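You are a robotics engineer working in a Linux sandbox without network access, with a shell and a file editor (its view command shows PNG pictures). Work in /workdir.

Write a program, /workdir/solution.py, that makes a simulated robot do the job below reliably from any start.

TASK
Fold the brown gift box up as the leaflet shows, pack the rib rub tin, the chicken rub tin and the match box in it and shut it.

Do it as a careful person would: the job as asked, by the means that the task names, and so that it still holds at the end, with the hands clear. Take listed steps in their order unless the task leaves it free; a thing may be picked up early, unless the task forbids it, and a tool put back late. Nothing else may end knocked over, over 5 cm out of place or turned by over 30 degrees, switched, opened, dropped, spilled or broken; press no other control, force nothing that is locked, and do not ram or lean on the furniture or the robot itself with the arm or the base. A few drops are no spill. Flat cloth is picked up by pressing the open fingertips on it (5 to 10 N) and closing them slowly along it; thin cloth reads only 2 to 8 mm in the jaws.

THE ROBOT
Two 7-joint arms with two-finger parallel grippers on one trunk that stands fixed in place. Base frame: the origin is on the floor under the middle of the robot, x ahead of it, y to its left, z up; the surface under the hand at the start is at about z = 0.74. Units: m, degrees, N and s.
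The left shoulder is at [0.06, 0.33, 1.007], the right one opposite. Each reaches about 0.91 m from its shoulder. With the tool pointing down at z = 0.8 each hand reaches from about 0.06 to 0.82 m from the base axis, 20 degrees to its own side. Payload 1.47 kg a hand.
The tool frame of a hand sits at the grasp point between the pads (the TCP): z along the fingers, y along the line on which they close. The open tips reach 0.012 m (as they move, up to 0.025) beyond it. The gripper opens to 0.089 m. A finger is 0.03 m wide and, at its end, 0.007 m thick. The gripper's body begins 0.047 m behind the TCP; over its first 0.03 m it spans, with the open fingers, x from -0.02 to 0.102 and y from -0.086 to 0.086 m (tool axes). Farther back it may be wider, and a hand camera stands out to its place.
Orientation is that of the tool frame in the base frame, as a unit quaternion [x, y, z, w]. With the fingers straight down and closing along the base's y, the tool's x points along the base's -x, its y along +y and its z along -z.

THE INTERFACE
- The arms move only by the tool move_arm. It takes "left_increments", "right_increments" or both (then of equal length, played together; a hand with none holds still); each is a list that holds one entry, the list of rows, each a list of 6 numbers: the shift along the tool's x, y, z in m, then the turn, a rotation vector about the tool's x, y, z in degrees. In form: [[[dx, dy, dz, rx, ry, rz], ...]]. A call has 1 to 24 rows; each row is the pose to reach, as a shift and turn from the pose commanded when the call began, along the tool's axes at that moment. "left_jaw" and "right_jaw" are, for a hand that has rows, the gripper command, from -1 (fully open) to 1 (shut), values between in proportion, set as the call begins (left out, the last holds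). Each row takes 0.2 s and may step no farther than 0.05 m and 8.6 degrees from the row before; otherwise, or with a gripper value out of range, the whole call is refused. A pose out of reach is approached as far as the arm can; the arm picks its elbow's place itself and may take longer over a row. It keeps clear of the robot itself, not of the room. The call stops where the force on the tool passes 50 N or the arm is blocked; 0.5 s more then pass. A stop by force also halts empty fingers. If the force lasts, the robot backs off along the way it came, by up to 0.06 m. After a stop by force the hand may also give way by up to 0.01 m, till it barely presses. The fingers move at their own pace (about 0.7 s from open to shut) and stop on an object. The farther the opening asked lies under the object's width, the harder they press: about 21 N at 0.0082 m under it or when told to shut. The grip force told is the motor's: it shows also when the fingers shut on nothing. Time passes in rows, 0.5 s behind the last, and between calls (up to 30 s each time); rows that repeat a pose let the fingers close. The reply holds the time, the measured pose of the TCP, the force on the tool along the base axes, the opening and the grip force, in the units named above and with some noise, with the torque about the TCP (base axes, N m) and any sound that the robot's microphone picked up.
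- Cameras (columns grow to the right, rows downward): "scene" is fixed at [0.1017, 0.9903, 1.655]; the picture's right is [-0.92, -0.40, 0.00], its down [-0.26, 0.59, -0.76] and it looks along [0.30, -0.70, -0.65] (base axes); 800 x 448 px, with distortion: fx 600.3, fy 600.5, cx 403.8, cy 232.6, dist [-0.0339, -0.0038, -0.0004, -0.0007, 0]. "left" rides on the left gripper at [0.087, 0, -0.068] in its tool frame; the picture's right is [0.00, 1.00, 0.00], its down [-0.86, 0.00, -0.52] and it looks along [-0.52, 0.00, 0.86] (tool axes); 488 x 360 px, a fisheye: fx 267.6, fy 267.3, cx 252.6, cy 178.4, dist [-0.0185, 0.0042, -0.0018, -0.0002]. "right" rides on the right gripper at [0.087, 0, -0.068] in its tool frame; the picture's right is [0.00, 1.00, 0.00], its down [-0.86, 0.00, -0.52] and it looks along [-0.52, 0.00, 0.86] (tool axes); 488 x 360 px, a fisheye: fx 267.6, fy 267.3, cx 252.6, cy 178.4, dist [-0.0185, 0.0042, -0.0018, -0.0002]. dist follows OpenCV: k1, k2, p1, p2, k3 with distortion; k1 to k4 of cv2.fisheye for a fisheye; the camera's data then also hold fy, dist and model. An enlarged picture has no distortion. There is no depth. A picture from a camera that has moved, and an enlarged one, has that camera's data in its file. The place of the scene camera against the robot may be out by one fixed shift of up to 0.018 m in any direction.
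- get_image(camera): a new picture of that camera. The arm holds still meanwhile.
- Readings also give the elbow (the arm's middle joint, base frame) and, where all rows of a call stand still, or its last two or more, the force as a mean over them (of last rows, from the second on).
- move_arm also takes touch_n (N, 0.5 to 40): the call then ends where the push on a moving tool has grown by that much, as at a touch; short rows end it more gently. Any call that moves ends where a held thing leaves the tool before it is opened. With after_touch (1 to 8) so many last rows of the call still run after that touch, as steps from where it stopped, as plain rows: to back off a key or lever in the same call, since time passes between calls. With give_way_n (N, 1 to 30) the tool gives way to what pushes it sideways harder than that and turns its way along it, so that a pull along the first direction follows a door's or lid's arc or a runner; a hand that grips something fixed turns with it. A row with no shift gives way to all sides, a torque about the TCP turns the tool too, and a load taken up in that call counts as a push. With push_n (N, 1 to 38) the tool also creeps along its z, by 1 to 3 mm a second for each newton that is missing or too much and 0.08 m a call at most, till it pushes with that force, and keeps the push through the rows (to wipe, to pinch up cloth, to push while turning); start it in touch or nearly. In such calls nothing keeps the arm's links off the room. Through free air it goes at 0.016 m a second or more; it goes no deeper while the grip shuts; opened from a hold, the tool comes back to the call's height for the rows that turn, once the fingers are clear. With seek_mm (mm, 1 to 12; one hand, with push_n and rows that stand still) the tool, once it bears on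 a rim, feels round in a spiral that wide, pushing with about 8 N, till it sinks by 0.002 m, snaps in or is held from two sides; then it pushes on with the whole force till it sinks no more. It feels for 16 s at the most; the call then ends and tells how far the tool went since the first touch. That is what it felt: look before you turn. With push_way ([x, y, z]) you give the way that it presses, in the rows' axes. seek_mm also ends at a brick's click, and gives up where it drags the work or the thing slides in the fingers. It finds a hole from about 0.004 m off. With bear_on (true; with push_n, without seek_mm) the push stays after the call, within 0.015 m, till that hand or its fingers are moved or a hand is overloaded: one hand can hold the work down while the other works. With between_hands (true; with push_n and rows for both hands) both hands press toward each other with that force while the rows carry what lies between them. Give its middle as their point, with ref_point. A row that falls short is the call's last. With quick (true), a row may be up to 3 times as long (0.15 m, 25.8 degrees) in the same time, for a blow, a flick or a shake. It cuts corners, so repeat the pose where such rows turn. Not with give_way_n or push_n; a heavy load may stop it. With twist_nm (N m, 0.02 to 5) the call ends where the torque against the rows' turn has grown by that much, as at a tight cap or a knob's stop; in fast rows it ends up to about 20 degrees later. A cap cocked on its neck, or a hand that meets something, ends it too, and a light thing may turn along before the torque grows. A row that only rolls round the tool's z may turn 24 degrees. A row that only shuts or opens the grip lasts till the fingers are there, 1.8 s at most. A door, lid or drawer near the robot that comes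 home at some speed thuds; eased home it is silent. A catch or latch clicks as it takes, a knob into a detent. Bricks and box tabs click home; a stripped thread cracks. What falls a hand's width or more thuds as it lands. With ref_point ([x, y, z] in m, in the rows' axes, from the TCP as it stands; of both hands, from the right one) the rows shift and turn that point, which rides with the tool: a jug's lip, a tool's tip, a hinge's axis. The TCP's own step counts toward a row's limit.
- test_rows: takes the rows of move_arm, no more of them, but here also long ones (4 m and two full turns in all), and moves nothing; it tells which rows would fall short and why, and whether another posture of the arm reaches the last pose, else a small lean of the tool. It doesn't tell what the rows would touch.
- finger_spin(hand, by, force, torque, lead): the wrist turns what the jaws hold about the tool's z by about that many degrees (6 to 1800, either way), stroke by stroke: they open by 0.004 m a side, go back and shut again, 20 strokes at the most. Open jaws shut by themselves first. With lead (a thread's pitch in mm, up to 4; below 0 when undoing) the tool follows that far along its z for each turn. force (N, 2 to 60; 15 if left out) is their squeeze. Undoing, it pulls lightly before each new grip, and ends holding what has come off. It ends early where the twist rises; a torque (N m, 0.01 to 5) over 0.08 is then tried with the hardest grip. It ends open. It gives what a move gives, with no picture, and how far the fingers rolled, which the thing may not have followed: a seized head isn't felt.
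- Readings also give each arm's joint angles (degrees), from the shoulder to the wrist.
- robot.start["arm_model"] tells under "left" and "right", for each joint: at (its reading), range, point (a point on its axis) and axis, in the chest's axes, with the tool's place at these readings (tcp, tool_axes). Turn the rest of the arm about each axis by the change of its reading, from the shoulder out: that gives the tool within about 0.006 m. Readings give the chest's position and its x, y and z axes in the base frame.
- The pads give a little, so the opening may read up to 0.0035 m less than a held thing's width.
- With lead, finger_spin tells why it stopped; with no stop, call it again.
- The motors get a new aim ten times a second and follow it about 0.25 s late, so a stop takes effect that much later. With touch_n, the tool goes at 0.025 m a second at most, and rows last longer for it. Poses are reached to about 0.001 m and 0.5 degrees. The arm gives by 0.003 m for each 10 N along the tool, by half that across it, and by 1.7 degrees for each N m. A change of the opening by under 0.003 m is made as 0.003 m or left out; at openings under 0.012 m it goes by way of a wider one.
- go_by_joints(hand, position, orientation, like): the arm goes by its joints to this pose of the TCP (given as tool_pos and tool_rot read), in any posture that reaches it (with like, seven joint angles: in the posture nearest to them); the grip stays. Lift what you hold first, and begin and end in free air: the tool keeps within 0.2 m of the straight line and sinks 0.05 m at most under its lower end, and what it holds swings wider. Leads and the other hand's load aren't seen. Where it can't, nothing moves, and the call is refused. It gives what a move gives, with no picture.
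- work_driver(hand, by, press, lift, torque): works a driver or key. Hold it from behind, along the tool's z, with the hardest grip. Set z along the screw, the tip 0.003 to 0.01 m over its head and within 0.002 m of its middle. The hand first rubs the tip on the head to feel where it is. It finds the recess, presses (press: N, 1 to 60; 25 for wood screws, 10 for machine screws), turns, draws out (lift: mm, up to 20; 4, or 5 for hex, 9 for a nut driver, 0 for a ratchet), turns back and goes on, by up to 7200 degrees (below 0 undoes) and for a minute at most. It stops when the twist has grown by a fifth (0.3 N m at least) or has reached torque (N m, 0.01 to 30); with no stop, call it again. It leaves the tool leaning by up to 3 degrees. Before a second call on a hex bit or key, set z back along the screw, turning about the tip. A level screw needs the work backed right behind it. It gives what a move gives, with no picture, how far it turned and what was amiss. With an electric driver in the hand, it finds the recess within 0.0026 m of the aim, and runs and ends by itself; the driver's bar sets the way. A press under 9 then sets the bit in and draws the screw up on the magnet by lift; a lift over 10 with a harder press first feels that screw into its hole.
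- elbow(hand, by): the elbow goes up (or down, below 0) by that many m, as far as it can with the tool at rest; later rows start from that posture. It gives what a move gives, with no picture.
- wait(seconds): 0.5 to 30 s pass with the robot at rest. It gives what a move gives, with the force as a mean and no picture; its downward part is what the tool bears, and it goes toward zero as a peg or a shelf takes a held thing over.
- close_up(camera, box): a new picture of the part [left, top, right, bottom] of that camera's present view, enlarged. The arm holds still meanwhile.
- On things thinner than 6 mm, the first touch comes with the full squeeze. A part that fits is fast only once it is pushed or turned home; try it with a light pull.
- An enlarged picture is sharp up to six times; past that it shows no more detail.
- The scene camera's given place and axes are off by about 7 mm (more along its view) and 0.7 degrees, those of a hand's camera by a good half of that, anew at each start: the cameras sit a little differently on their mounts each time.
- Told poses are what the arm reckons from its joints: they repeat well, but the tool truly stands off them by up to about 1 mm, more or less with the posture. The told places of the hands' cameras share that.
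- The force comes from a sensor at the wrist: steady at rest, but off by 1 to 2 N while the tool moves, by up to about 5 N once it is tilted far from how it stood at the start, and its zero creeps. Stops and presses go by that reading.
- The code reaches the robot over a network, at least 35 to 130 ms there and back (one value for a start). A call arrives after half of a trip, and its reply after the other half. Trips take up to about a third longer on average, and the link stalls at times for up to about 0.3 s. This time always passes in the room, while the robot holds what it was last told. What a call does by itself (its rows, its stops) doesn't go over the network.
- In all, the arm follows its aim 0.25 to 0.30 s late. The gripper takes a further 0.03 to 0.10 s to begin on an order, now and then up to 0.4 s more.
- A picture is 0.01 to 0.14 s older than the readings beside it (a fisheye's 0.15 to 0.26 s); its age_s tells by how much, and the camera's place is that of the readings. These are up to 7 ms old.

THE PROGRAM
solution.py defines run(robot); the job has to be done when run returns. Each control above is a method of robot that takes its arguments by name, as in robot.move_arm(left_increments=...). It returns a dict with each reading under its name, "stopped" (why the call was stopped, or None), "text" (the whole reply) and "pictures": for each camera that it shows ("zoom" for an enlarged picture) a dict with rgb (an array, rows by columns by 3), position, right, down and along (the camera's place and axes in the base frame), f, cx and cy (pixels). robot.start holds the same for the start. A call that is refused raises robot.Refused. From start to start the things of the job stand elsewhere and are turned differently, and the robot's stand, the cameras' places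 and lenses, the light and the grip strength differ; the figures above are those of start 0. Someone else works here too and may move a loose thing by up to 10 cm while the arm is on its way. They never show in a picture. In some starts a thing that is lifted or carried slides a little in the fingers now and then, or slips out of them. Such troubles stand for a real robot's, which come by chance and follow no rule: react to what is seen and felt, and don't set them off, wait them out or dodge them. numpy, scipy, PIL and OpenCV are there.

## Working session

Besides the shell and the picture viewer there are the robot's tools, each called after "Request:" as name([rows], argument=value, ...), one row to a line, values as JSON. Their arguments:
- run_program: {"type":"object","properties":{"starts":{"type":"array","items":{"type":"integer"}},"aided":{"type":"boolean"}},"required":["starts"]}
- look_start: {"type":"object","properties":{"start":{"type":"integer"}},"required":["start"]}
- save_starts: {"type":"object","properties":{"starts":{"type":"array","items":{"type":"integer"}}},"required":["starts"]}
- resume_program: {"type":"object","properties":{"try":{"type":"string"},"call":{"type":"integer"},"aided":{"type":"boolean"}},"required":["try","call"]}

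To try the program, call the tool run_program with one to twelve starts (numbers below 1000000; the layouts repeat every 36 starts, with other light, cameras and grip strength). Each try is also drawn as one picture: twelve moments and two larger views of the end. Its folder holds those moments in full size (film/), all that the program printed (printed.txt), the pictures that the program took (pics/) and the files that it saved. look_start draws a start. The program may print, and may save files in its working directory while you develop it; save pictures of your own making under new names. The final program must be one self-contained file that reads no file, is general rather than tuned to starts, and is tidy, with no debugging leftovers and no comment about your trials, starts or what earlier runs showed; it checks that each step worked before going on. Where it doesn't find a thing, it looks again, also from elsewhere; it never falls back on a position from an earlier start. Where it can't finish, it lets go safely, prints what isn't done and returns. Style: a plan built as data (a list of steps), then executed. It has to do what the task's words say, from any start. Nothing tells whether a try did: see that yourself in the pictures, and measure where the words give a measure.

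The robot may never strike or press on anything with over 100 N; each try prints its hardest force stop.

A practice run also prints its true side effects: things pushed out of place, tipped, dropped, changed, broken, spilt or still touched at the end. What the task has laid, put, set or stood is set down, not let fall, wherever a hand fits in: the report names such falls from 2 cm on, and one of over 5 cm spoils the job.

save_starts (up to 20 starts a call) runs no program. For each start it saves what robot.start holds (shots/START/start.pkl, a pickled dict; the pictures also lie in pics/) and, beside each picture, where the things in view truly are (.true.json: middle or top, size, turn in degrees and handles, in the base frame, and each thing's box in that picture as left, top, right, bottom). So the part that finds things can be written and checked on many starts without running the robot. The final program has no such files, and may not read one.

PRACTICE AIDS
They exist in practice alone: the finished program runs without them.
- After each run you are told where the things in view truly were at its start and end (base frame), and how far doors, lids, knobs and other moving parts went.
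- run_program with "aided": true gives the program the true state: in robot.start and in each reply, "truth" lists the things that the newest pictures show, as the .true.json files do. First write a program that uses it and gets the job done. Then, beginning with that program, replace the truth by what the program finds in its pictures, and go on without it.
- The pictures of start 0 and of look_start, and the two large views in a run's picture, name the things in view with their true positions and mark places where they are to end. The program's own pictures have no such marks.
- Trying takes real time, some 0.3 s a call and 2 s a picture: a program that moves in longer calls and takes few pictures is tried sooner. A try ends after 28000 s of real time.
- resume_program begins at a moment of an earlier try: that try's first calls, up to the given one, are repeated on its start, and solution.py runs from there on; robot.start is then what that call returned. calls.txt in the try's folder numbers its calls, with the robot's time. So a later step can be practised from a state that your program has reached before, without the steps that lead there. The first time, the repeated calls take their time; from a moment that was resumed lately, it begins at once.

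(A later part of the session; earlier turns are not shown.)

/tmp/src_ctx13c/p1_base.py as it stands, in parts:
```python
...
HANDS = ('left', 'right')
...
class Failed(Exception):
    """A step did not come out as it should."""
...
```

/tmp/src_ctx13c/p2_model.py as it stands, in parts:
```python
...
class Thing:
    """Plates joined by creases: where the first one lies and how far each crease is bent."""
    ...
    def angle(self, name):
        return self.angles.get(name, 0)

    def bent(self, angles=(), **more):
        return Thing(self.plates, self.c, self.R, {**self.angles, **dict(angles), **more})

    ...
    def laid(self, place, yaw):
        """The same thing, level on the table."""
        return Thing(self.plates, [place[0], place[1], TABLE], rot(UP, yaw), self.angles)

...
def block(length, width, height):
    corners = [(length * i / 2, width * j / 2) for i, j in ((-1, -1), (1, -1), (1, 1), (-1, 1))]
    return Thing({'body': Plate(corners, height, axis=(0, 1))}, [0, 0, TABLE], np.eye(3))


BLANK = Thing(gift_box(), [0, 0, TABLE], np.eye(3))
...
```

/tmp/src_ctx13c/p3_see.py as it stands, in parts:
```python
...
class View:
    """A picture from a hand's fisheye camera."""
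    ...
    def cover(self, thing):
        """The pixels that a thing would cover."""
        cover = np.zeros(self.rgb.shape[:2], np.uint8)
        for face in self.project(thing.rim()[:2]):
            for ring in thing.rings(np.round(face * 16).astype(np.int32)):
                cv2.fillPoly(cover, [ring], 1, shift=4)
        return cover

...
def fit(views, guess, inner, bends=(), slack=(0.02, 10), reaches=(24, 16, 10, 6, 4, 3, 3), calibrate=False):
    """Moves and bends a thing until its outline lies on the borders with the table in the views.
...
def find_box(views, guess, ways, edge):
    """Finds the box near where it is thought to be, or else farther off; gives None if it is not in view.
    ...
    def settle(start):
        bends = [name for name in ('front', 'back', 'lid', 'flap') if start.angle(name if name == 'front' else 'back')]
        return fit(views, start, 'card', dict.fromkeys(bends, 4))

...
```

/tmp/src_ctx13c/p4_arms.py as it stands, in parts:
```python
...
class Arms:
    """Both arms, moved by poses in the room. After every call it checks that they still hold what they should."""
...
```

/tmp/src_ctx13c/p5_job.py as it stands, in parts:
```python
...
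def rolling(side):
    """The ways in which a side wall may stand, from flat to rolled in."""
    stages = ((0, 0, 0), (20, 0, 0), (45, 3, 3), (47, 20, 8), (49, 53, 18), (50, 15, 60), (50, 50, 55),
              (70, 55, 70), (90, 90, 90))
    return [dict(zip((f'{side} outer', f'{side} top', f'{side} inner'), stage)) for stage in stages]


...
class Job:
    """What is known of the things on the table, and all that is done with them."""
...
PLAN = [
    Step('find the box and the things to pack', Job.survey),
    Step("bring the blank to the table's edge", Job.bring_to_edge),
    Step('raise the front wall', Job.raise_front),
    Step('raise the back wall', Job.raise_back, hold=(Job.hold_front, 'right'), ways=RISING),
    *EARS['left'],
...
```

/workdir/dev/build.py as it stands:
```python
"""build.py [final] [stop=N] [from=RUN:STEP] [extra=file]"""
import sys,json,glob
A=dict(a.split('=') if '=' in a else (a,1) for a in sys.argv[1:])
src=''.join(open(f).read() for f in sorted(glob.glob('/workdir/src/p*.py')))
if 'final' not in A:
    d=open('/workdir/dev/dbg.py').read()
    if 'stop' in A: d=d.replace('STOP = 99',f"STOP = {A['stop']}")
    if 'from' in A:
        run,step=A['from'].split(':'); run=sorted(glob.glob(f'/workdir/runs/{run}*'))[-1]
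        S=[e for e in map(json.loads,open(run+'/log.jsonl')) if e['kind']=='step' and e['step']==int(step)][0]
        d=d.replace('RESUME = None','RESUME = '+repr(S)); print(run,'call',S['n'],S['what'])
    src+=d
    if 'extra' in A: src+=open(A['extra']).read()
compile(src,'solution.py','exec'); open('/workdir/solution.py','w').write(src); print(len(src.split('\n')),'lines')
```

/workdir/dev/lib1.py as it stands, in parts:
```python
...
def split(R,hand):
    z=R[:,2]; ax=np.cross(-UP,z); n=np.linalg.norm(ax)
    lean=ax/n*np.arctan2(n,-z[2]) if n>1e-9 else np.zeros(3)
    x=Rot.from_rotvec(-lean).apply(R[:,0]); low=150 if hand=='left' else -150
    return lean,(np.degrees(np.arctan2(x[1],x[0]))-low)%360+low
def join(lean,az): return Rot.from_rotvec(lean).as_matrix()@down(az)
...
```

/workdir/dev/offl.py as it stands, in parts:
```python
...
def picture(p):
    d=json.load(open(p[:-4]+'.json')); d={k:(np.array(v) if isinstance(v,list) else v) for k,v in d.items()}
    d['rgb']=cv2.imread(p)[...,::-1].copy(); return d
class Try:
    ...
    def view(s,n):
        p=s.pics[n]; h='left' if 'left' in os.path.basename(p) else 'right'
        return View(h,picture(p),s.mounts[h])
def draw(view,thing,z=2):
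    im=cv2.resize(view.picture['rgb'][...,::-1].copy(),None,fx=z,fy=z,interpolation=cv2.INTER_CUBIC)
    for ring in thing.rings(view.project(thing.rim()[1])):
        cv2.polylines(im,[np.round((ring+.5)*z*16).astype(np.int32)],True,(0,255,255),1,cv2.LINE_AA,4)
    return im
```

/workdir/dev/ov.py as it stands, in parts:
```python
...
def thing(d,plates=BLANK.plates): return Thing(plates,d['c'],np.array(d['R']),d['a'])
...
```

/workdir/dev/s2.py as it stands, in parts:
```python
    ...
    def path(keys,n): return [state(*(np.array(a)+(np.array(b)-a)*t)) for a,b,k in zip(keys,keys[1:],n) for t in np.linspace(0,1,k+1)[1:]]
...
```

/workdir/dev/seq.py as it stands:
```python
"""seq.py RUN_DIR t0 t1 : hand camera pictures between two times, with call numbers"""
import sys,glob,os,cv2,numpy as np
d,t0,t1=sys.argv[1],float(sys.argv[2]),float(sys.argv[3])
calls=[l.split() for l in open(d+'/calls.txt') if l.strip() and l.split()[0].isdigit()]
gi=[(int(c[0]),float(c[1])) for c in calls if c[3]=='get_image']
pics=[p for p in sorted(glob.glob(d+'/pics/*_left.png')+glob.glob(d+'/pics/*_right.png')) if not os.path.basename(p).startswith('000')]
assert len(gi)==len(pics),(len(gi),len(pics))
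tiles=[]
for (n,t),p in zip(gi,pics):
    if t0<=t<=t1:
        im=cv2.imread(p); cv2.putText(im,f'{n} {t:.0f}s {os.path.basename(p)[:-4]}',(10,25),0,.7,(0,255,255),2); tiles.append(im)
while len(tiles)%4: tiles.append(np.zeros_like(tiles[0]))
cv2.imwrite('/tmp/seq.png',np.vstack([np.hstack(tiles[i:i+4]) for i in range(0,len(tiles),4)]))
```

```bash
cd /workdir && cat > /tmp/c2.py <<'EOF'
exec(open('/workdir/dev/offl.py').read())
import pickle
from multiprocessing import Pool
cases=pickle.load(open('/tmp/wallcases.pkl','rb'))
ears={f'{h} {w} ear':89 for h in HANDS for w in('front','back')}
def load(c):
    if isinstance(c,tuple):
        T=Try(c[0]); v=[T.view(c[1]),T.view(c[1]+1)]
        return v,BLANK.laid((max(.495,T.edge+.1),0),-90).bent(ears,front=73,back=76).bent({'left outer':86,'left top':6,'left inner':6}),T.edge,'left',c
    g=c['guess']; v=[View(h,picture(p),np.array(c['mounts'][h])) for h,p in zip(HANDS,c['pics'])]
    return v,Thing(BLANK.plates,g['c'],np.array(g['R']),g['a']),c['edge'],c['side'],(os.path.basename(c['run']),c['n'],c['true'])
def astray(views,box,edge):
    table = block(470, 1100, 1).laid((edge + 0.245, 0), 0)
    return sum(int((view.cover(table)&np.where(view.cover(box),view.masks['table'],view.masks['card'])).sum()) for view in views)
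def one(c):
    v,guess,edge,side,name=load(c); out=[str(name)]
    b=find_box(v,guess,rolling(side),edge)
    R=[]
    for w in rolling(side):
        f=fit(v,b.bent(w),'card',{**dict.fromkeys(['front','back','lid','flap'],4),**dict.fromkeys(w,8)})
        R.append(([round(f.thing.angle(k)) for k in w],f.score,astray(v,f.thing,edge),astray(v,b.bent(w),edge)))
    out.append('   score: '+' '.join(f'{r[0]}{r[1]}' for r in sorted(R,key=lambda r:-r[1])[:4]))
    out.append('   area : '+' '.join(f'{r[0]}{r[2]}' for r in sorted(R,key=lambda r:r[2])[:4]))
    return '\n'.join(out)
if __name__=='__main__':
    with Pool(8) as p:
        for s in p.map(one,[cases[i] for i in (0,3,4,5,9,10,11,12,15)]+[('075_start231',214),('075_start231',255),('075_start227',213)]): print(s)
EOF
OMP_NUM_THREADS=1 python3 /tmp/c2.py; nproc
```

```text
2multiprocessing.pool.RemoteTraceback: 
"""
Traceback (most recent call last):
  File "/tmp/c2.py", line 20, in one
    f=fit(v,b.bent(w),'card',{**dict.fromkeys(['front','back','lid','flap'],4),**dict.fromkeys(w,8)})
            ^^^^^^
AttributeError: 'NoneType' object has no attribute 'bent'
"""

The above exception was the direct cause of the following exception:

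Traceback (most recent call last):
  File "/tmp/c2.py", line 27, in <module>
    for s in p.map(one,[cases[i] for i in (0,3,4,5,9,10,11,12,15)]+[('075_start231',214),('075_start231',255),('075_start227',213)]): print(s)
             ~~~~~^^^^^^^^^^^^^^^^^^^^^^^^^^^^^^^^^^^^^^^^^^^^^^^^^^^^^^^^^^^^^^^^^^^^^^^^^^^^^^^^^^^^^^^^^^^^^^^^^^^^^^^^^^^^^^^^^^
AttributeError: 'NoneType' object has no attribute 'bent'
```

```bash
cd /workdir && sed -i 's/    b=find_box(v,guess,rolling(side),edge)/    b=find_box(v,guess,rolling(side),edge)\n    if not b: return f"{name} NONE {c}"[:400]/; s/Pool(8)/Pool(2)/' /tmp/c2.py && OMP_NUM_THREADS=1 python3 /tmp/c2.py
```

```text
('056_start127', 469, [90, 86, 93])
   score: [-6, -10, -7]338 [-10, -5, -4]336 [41, 3, 3]311 [70, 55, 70]311
   area : [-10, -5, -4]0 [-6, -10, -7]0 [41, 3, 3]0 [47, 20, 8]0
('063_start158', 188, [51, 36, 70])
   score: [53, 66, 28]460 [53, 33, 62]448 [54, 69, 85]439 [53, 57, 47]433
   area : [53, 33, 62]646 [53, 57, 47]653 [53, 66, 28]659 [53, 61, 68]661
('063_start158', 227, [51, 26, 76])
   score: [53, 26, 69]477 [54, 60, 33]464 [54, 52, 53]447 [54, 53, 67]443
   area : [54, 52, 53]740 [54, 53, 67]742 [54, 60, 33]743 [54, 62, 85]746
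('063_start158', 300, [50, 46, 67])
   score: [51, 70, 25]478 [49, 30, 70]459 [51, 65, 54]453 [59, 70, 85]439
   area : [49, 30, 70]610 [51, 70, 25]649 [51, 65, 54]656 [60, 60, 70]1190
('066_start158', 142, [41, 1, 1])
   score: [41, 2, 3]454 [41, 1, 3]454 [42, 55, 59]398 [77, 55, 70]392
   area : [41, 1, 3]481 [41, 2, 3]483 [42, 0, 45]2243 [41, 39, 6]2343
('067_start169', 180, [39, 1, 1])
   score: [40, 2, 1]475 [41, 1, 1]474 [41, 0, 1]474 [41, 60, 64]404
   area : [41, 0, 1]180 [41, 1, 1]187 [40, 2, 1]190 [42, 0, 44]2376
('068_start169', 186, [52, 20, 52])
   score: [53, 8, 63]529 [53, 50, 20]499 [53, 54, 59]463 [53, 54, 70]461
   area : [53, 8, 63]217 [53, 50, 20]241 [53, 54, 59]912 [53, 54, 70]914
('068_start169', 246, [51, 44, 68])
   score: [54, 65, 27]468 [54, 33, 61]456 [54, 60, 54]444 [55, 67, 85]441
   area : [54, 60, 54]367 [54, 65, 27]376 [55, 67, 85]386 [54, 33, 61]419
('069_start169', 186, [51, 20, 53])
   score: [53, 8, 65]526 [53, 51, 20]491 [53, 54, 60]454 [53, 54, 71]450
   area : [53, 8, 65]255 [53, 51, 20]263 [53, 54, 60]925 [53, 54, 71]945
('075_start231', 214)
   score: [37, 4, 3]447 [38, 2, 3]447 [38, 1, 4]445 [39, 56, 60]381
   area : [37, 4, 3]534 [38, 2, 3]537 [38, 1, 4]538 [38, 41, 8]2494
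('075_start231', 255)
   score: [42, 34, 71]412 [54, 67, 26]405 [43, 54, 55]399 [55, 74, 87]391
   area : [31, 5, 5]1849 [42, 34, 71]2776 [43, 54, 55]2841 [54, 67, 26]3552
('075_start227', 213) NONE ('075_start227', 213)
```

```bash
cd /workdir && python3 dev/seq.py runs/075_start227 355 440 && python3 -c "
import cv2; im=cv2.imread('/tmp/seq.png'); cv2.imwrite('/tmp/seq.png',cv2.resize(im,None,fx=.75,fy=.75,interpolation=cv2.INTER_AREA))"
```

```text
(no output)
```

View /tmp/seq.png

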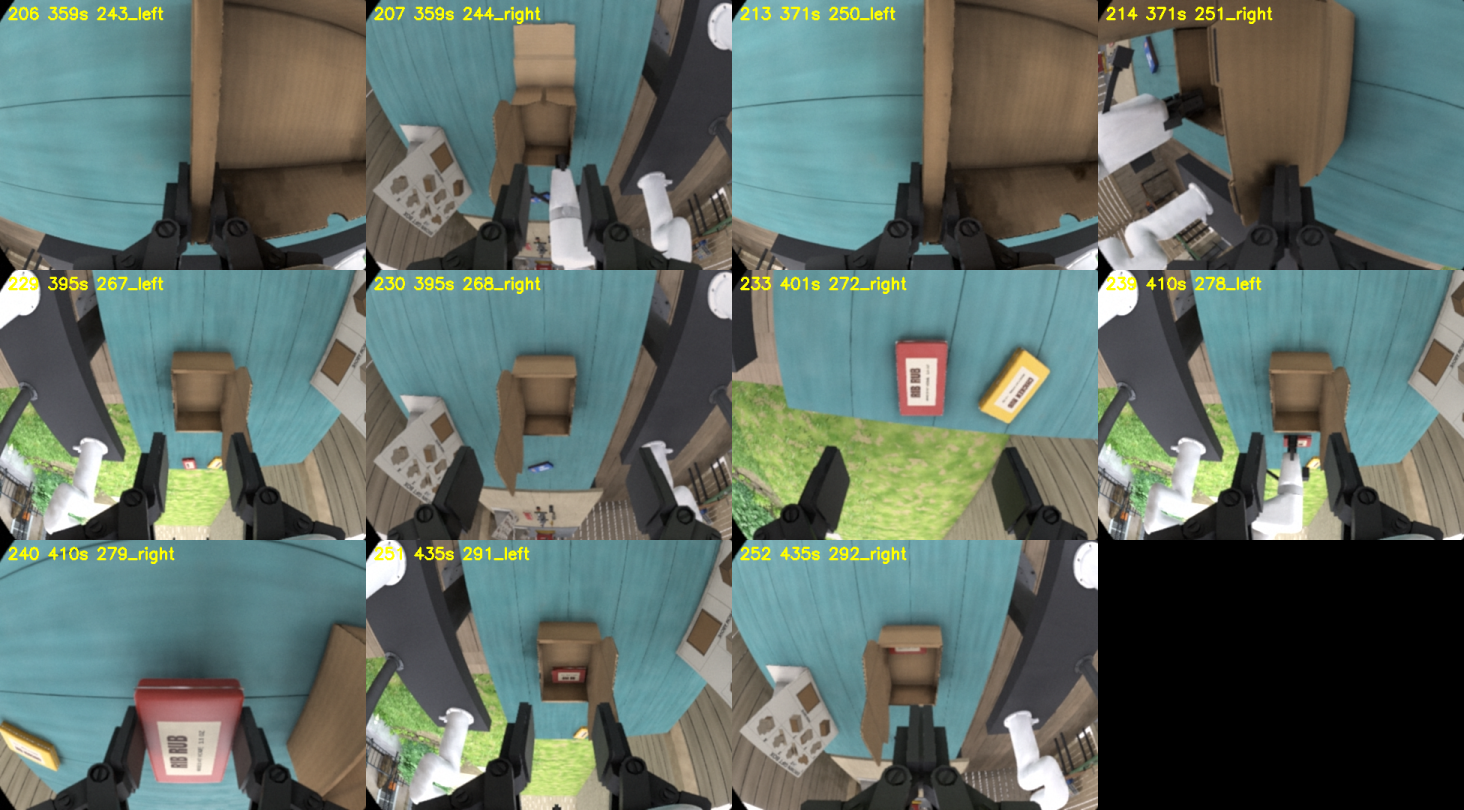

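```bash
cd /workdir && python3 dev/seq.py runs/075_start227 255 335 && python3 -c "
import cv2; im=cv2.imread('/tmp/seq.png'); cv2.imwrite('/tmp/seq.png',cv2.resize(im,None,fx=.7,fy=.7,interpolation=cv2.INTER_AREA))"
```

```text
(no output)
```

View /tmp/seq.png

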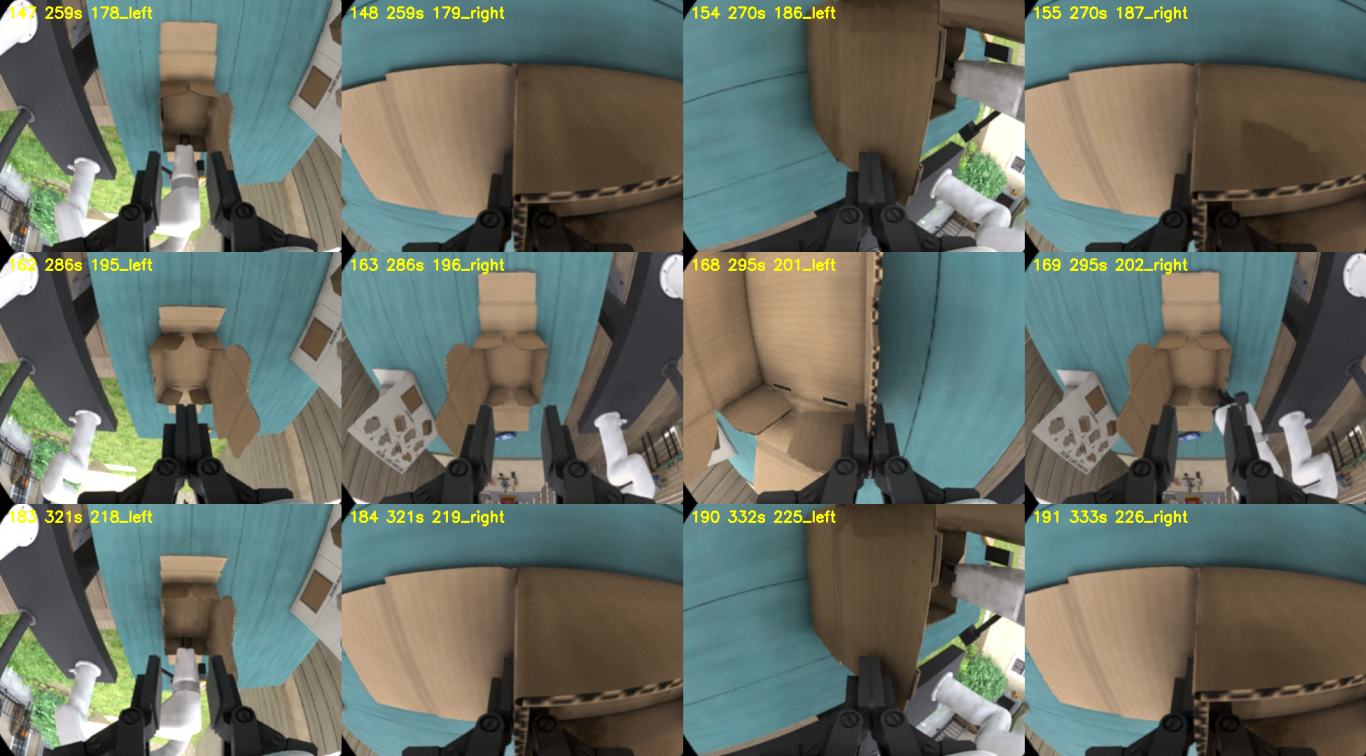

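```bash
cd /workdir && cat > /tmp/a.py <<'EOF'
exec(open('/workdir/dev/offl.py').read())
import re
from multiprocessing import Pool
ears={f'{h} {w} ear':90 for h in HANDS for w in('front','back')}
def one(d):
    T=Try(d); calls=[l.split() for l in open(T.d+'/calls.txt') if l.strip() and l.split()[0].isdigit()]
    s=''.join({'move_arm':'m','go_by_joints':'g','wait':'w','get_image':'i'}[c[3]] for c in calls); out=[]
    for m in re.finditer('mmmmmmmmmmgw(?=iigmmmwii)',s):
        n=int(calls[m.end()][0]); 
        guess=BLANK.laid((max(.495,T.edge+.1),0),-90).bent(ears,front=90,back=90)
        b=find_box([T.view(n),T.view(n+1)],guess,[{'left outer':40}],T.edge)
        if not b: out.append(f'{d} {n} none'); continue
        g=b.bent({'left outer':86,'left top':6,'left inner':6}); v=[T.view(n+7),T.view(n+8)]
        R=[fit(v,g.bent(w),'card',dict.fromkeys(['front','back','lid','flap'],4)) for w in({},{'front':73},{'back':76})]
        out.append(f"{d[-3:]} {n} before {b.angle('front'):.0f},{b.angle('back'):.0f} | "+' | '.join(f"{f.found}/{f.wrong}={f.score} {f.thing.angle('front'):.0f},{f.thing.angle('back'):.0f} d{np.linalg.norm(f.thing.c-g.c)*1000:.0f}" for f in R))
        if d.endswith('227') and n<160: cv2.imwrite('/tmp/o.png',np.hstack([draw(x,R[0].thing,2) for x in v]))
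    return '\n'.join(out) or d+' -'
if __name__=='__main__':
    with Pool(2) as p:
        for s in p.imap(one,sorted(os.path.basename(d) for d in glob.glob('/workdir/runs/07[345]_*'))): print(s)
EOF
OMP_NUM_THREADS=1 python3 /tmp/a.py
```

```text
200 163 before 91,88 | 137/1=134 90,87 d2 | 133/15=88 76,87 d3 | 147/1=144 90,87 d2
200 186 before 90,88 | 65/41=-58 90,87 d7 | 30/42=-96 75,88 d18 | 73/44=-59 90,87 d7
201 157 before 92,88 | 132/0=132 91,87 d1 | 121/19=64 77,87 d1 | 135/1=132 91,87 d1
073_start201 180 none
202 169 before 90,89 | 156/6=138 91,88 d2 | 159/26=81 77,88 d2 | 154/7=133 91,87 d2
202 192 before 90,88 | 47/45=-88 91,89 d9 | 27/33=-72 73,88 d21 | 60/49=-87 92,87 d9
203 256 before 91,88 | 155/2=149 91,87 d1 | 132/25=57 77,87 d2 | 160/2=154 91,87 d1
203 279 before 91,89 | 34/50=-116 89,87 d9 | 27/29=-60 72,89 d22 | 42/42=-84 92,87 d8
204 265 before 91,89 | 117/0=117 89,89 d1 | 93/21=30 72,88 d1 | 118/0=118 90,88 d1
073_start204 288 none
205 166 before 92,89 | 150/2=144 92,89 d3 | 139/17=88 76,88 d3 | 148/2=142 92,88 d3
205 189 before 90,89 | 42/47=-99 91,87 d9 | 25/37=-86 74,89 d21 | 66/46=-72 92,86 d8
206 166 before 92,90 | 145/3=136 91,89 d1 | 119/22=53 77,89 d1 | 146/3=137 91,89 d1
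206 189 before 90,89 | 30/51=-123 87,87 d9 | 27/39=-90 75,89 d18 | 41/48=-103 92,86 d8
207 157 before 90,88 | 140/0=140 90,87 d2 | 114/17=63 76,87 d3 | 135/0=135 90,87 d2
207 181 before 89,88 | 37/45=-98 85,87 d11 | 23/73=-196 76,90 d15 | 51/60=-129 83,84 d7
208 165 before 91,90 | 138/1=135 92,89 d1 | 103/23=34 76,89 d1 | 138/1=135 92,89 d1
073_start208 188 none
209 148 before 91,89 | 163/1=160 92,88 d2 | 149/21=86 75,88 d2 | 165/1=162 92,88 d2
209 171 before 90,89 | 72/44=-60 90,88 d7 | 28/47=-113 75,89 d19 | 75/47=-66 91,87 d7
210 176 before 90,90 | 174/3=165 91,89 d3 | 165/20=105 76,89 d3 | 172/2=166 91,89 d3
073_start210 199 none
211 211 before 91,89 | 138/1=135 91,88 d1 | 130/18=76 76,88 d1 | 143/1=140 91,88 d1
073_start211 234 none
212 216 before 91,89 | 168/2=162 91,88 d2 | 132/27=51 74,88 d2 | 168/2=162 91,88 d2
074_start212 239 none
213 165 before 92,89 | 143/2=137 93,88 d1 | 125/6=107 69,88 d1 | 139/2=133 93,88 d1
213 188 before 89,89 | 14/27=-67 84,89 d6 | 52/38=-62 79,89 d7 | 34/48=-110 83,78 d7
214 212 before 91,89 | 150/6=132 91,88 d3 | 128/20=68 77,88 d3 | 148/5=133 91,88 d3
214 235 before 90,89 | 69/45=-66 90,87 d5 | 28/38=-86 74,89 d18 | 54/51=-99 91,86 d6
215 174 before 92,89 | 162/2=156 92,87 d3 | 132/28=48 70,87 d3 | 164/2=158 92,87 d3
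215 197 before 90,88 | 65/38=-49 90,87 d7 | 61/52=-95 80,90 d7 | 64/41=-59 90,87 d7
216 183 before 91,89 | 128/0=128 91,89 d1 | 124/13=85 77,88 d0 | 130/0=130 91,88 d1
074_start216 206 none
217 156 before 92,89 | 144/3=135 90,87 d2 | 116/25=41 77,87 d2 | 143/3=134 91,87 d2
074_start217 179 none
218 179 before 92,87 | 130/0=130 91,85 d0 | 100/22=34 76,85 d1 | 132/1=129 91,85 d0
218 202 before 89,88 | 37/37=-74 90,87 d8 | 28/30=-62 75,88 d19 | 36/47=-105 92,84 d7
219 137 before 91,90 | 152/3=143 91,90 d1 | 140/19=83 80,90 d1 | 154/3=145 91,90 d1
219 160 before 89,89 | 42/40=-78 87,90 d9 | 39/47=-102 83,90 d10 | 32/53=-127 89,78 d8
220 190 before 91,90 | 153/1=150 89,90 d1 | 152/18=98 77,90 d1 | 144/1=141 89,76 d1
220 213 before 89,90 | 72/43=-57 91,88 d7 | 72/56=-96 80,89 d7 | 75/42=-51 91,88 d8
221 145 before 91,89 | 113/2=107 92,88 d3 | 102/4=90 70,88 d2 | 110/2=104 92,88 d3
221 168 before 90,88 | 54/38=-60 82,88 d6 | 53/38=-61 77,90 d5 | 60/42=-66 83,86 d6
222 166 before 91,89 | 159/2=153 92,88 d1 | 150/18=96 79,88 d1 | 158/2=152 92,88 d1
074_start222 189 none
223 167 before 91,90 | 150/0=150 90,89 d1 | 130/19=73 77,88 d1 | 149/0=149 90,88 d1
223 190 before 89,89 | 64/41=-59 89,88 d9 | 43/44=-89 83,89 d10 | 53/51=-100 88,86 d9
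224 165 before 91,89 | 146/1=143 91,88 d3 | 137/16=89 77,88 d3 | 145/1=142 91,88 d3
224 188 before 90,88 | 60/42=-66 90,87 d6 | 29/34=-73 76,88 d17 | 62/45=-73 91,86 d6
225 157 before 90,87 | 129/0=129 88,87 d2 | 107/23=38 69,87 d2 | 132/0=132 88,87 d2
225 180 before 89,88 | 65/41=-58 90,88 d6 | 27/32=-69 75,88 d17 | 69/41=-54 91,87 d6
226 210 before 91,89 | 126/2=120 92,89 d3 | 104/14=62 70,88 d3 | 124/1=121 92,88 d3
226 233 before 91,89 | 66/43=-63 84,87 d8 | 58/39=-59 77,88 d8 | 36/69=-171 84,85 d8
227 147 before 91,89 | 128/0=128 91,89 d4 | 116/16=68 77,89 d3 | 139/1=136 90,79 d3
227 183 before 91,89 | 154/5=139 90,89 d3 | 131/33=32 73,89 d3 | 151/5=136 90,89 d3
227 206 before 89,89 | 58/42=-68 91,88 d9 | 25/32=-71 75,89 d17 | 53/51=-100 92,86 d10
228 157 before 91,89 | 154/4=142 91,89 d2 | 140/18=86 77,89 d2 | 145/3=136 91,73 d2
228 181 before 90,89 | 34/38=-80 91,88 d8 | 30/36=-78 76,89 d18 | 45/42=-81 91,87 d8
229 166 before 91,89 | 115/1=112 90,89 d1 | 89/21=26 77,89 d1 | 114/1=111 90,88 d1
075_start229 189 none
230 145 before 91,90 | 156/0=156 91,89 d1 | 140/20=80 77,88 d1 | 158/0=158 91,89 d1
230 168 before 90,89 | 34/42=-92 86,87 d10 | 32/48=-112 81,91 d12 | 55/39=-62 91,86 d8
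231 199 before 91,90 | 127/0=127 92,75 d11 | 111/7=90 75,75 d11 | 128/0=128 92,75 d11
232 179 before 91,89 | 132/0=132 92,88 d2 | 113/5=98 69,88 d1 | 131/0=131 92,88 d2
075_start232 202 none
233 156 before 92,89 | 158/1=155 92,88 d1 | 146/20=86 78,88 d1 | 156/1=153 92,88 d1
233 179 before 91,89 | 61/41=-62 91,88 d7 | 29/33=-70 76,89 d18 | 58/51=-95 92,86 d7
234 196 before 92,91 | 142/2=136 91,91 d1 | 127/16=79 71,91 d1 | 129/1=126 91,74 d1
234 219 before 89,90 | 59/41=-64 88,89 d9 | 34/73=-185 75,88 d7 | 37/44=-95 83,80 d7
235 240 before 91,89 | 136/2=130 91,88 d4 | 116/10=86 73,88 d3 | 133/2=127 91,88 d4
235 263 before 90,88 | 52/43=-77 86,87 d7 | 50/48=-94 74,86 d6 | 24/54=-138 84,76 d6
```

```bash
cd /workdir && python3 - <<'EOF'
p='src/p3_see.py'; s=open(p).read()
old="""        bends = [name for name in ('front', 'back', 'lid', 'flap') if start.angle(name if name == 'front' else 'back')]
"""
new=old+"""        bends += [name for way in ways for name in way if start.angle(name)]
"""
assert s.count(old)==1; open(p,'w').write(s.replace(old,new))
EOF
cat > /tmp/c3.py <<'EOF'
src=open('/tmp/c2.py').read().split('def one(c)')[0]; exec(src)
import time
def one(c):
    v,guess,edge,side,name=load(c); t=time.process_time()
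    b=find_box(v,guess,rolling(side),edge); t=time.process_time()-t
    if not b: return f'{name} NONE'
    R=[]
    for w in [{}]+rolling(side):
        s=guess.bent(w); f=fit(v,s,'card',dict.fromkeys(['front','back','lid','flap']+[k for k in rolling(side)[0] if s.angle(k)],4))
        R.append(([round(f.thing.angle(k)) for k in rolling(side)[0]],f.score))
    if name[0]=='056_start127': cv2.imwrite('/tmp/o.png',np.hstack([draw(x,b,1) for x in v]))
    return f"{name} -> {[round(b.angle(k)) for k in rolling(side)[0]]} {t:.1f}s best straight {max(r[1] for r in R if r[0][1]+r[0][2]<45)} curled {max(r[1] for r in R if r[0][1]+r[0][2]>=45)}"
if __name__=='__main__':
    with Pool(2) as p:
        for s in p.map(one,[cases[i] for i in (0,3,4,5,9,10,11,12,15)]+[('075_start231',214),('075_start227',162)]): print(s)
EOF
OMP_NUM_THREADS=1 python3 /tmp/c3.py; cat /tmp/ex5.py /tmp/ex6.py | head -40
```

```text
('056_start127', 469, [90, 86, 93]) -> [0, 0, 0] 2.3s best straight -1206 curled -1209
('063_start158', 188, [51, 36, 70]) -> [53, 65, 28] 0.6s best straight 232 curled 464
('063_start158', 227, [51, 26, 76]) -> [53, 25, 69] 0.7s best straight 270 curled 473
('063_start158', 300, [50, 46, 67]) -> [52, 67, 28] 0.6s best straight 264 curled 473
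('066_start158', 142, [41, 1, 1]) -> [41, 1, 2] 0.6s best straight 460 curled 399
('067_start169', 180, [39, 1, 1]) -> [41, 0, 1] 0.6s best straight 474 curled 401
('068_start169', 186, [52, 20, 52]) -> [53, 11, 61] 0.6s best straight 414 curled 530
('068_start169', 246, [51, 44, 68]) -> [54, 64, 28] 0.6s best straight 227 curled 468
('069_start169', 186, [51, 20, 53]) -> [53, 11, 61] 0.6s best straight 404 curled 525
('075_start231', 214) -> [38, 2, 3] 0.6s best straight 446 curled 381
('075_start227', 162) -> [40, 1, 2] 0.6s best straight 438 curled 375

_he = Job.hold_ears
_first = [True]
def hold_ears(self, hand):
    if not _first[0]: return _he(self, hand)
    _first[0] = False
    arms, k, helper = self.arms, SIDE[hand], OTHER[hand]
    self.hold(Job.hold_front, helper)
    box = self.look().bent({f'{hand} front ear': 90, f'{hand} back ear': 90})
    R = rot(box.V(1, 0, 0), 1) @ pointing(-UP, box.V(0, -1, 0))
    def on_ear(wall, along):
        return tip(box.bent(back=wall).P(k * (104.8 + along), 70.6, on=f'{hand} back ear'), R, PINCHED)
    lean = min(box.angle('back'), 86)
    first = on_ear(lean, 52)
    arms.go(hand, first.shifted(box.V(k * 0.01, -0.02, 0.15)), 'ears')
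    arms.move({hand: [first.shifted(UP * 0.07), first]}, {hand: 0.055}, step=0.03, free=True)
    arms.grip({hand: 0})
    arms.has(hand, PINCHED, 0.0012, 'the back ear')
    arms.move({hand: [on_ear(a, 52) for a in [*steps(lean, 90, 4), 90, 90]]})
    self.box = box.bent(front=90, back=90)
    self.draw_back(helper)
Job.hold_ears = hold_ears
PLAN[8] = PLAN[8]._replace(hold=(hold_ears, 'right'))
_up = Job.confirm_upright
_n = [0]
def confirm_upright(self):
    _n[0] += 1
    if _n[0] > 1: _up(self)
Job.confirm_upright = confirm_upright

LOOKOUTS = LOOKOUTS[::-1]
```

View /tmp/o.png

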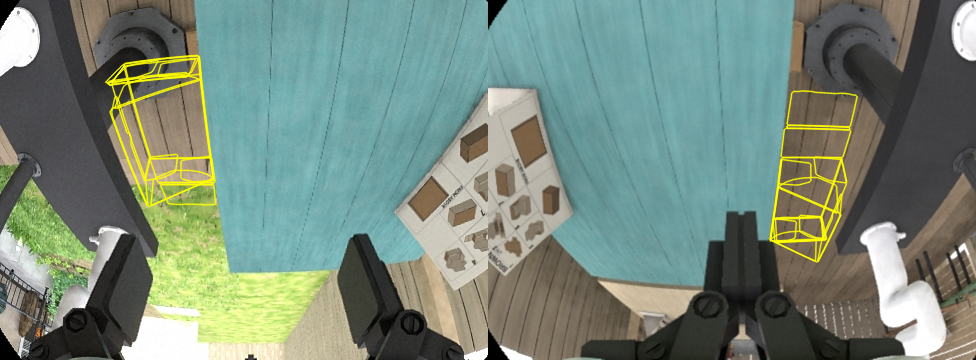

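```bash
cd /workdir && cat > /tmp/ex7.py <<'EOF'

_roll, _move = Job.roll_side, Arms.move
_left = {'n': None, 'done': set()}
def _mv(self, *a, **k):
    r = _move(self, *a, **k)
    if _left['n'] is not None:
        _left['n'] -= 1
        if _left['n'] == 0:
            _left['n'] = None
            raise Failed('forced')
    return r
Arms.move = _mv
def roll_side(self, hand):
    if hand not in _left['done']:
        _left['done'].add(hand)
        pick = int(abs(self.arms.robot.start['left_tool_pos'][0]) * 1e4) + int(abs(self.arms.robot.start['right_tool_pos'][1]) * 1e4)
        _left['n'] = (3, 3, 3, 4, 5, 7)[(pick + (hand == 'right') * 3) % 6]
        print('forcing', hand, _left['n'])
    try: _roll(self, hand)
    finally: _left['n'] = None
for _i in (8, 9): PLAN[_i] = PLAN[_i]._replace(action=roll_side)
EOF
python3 dev/build.py stop=10 extra=/tmp/ex7.py
```

```text
1615 lines
```

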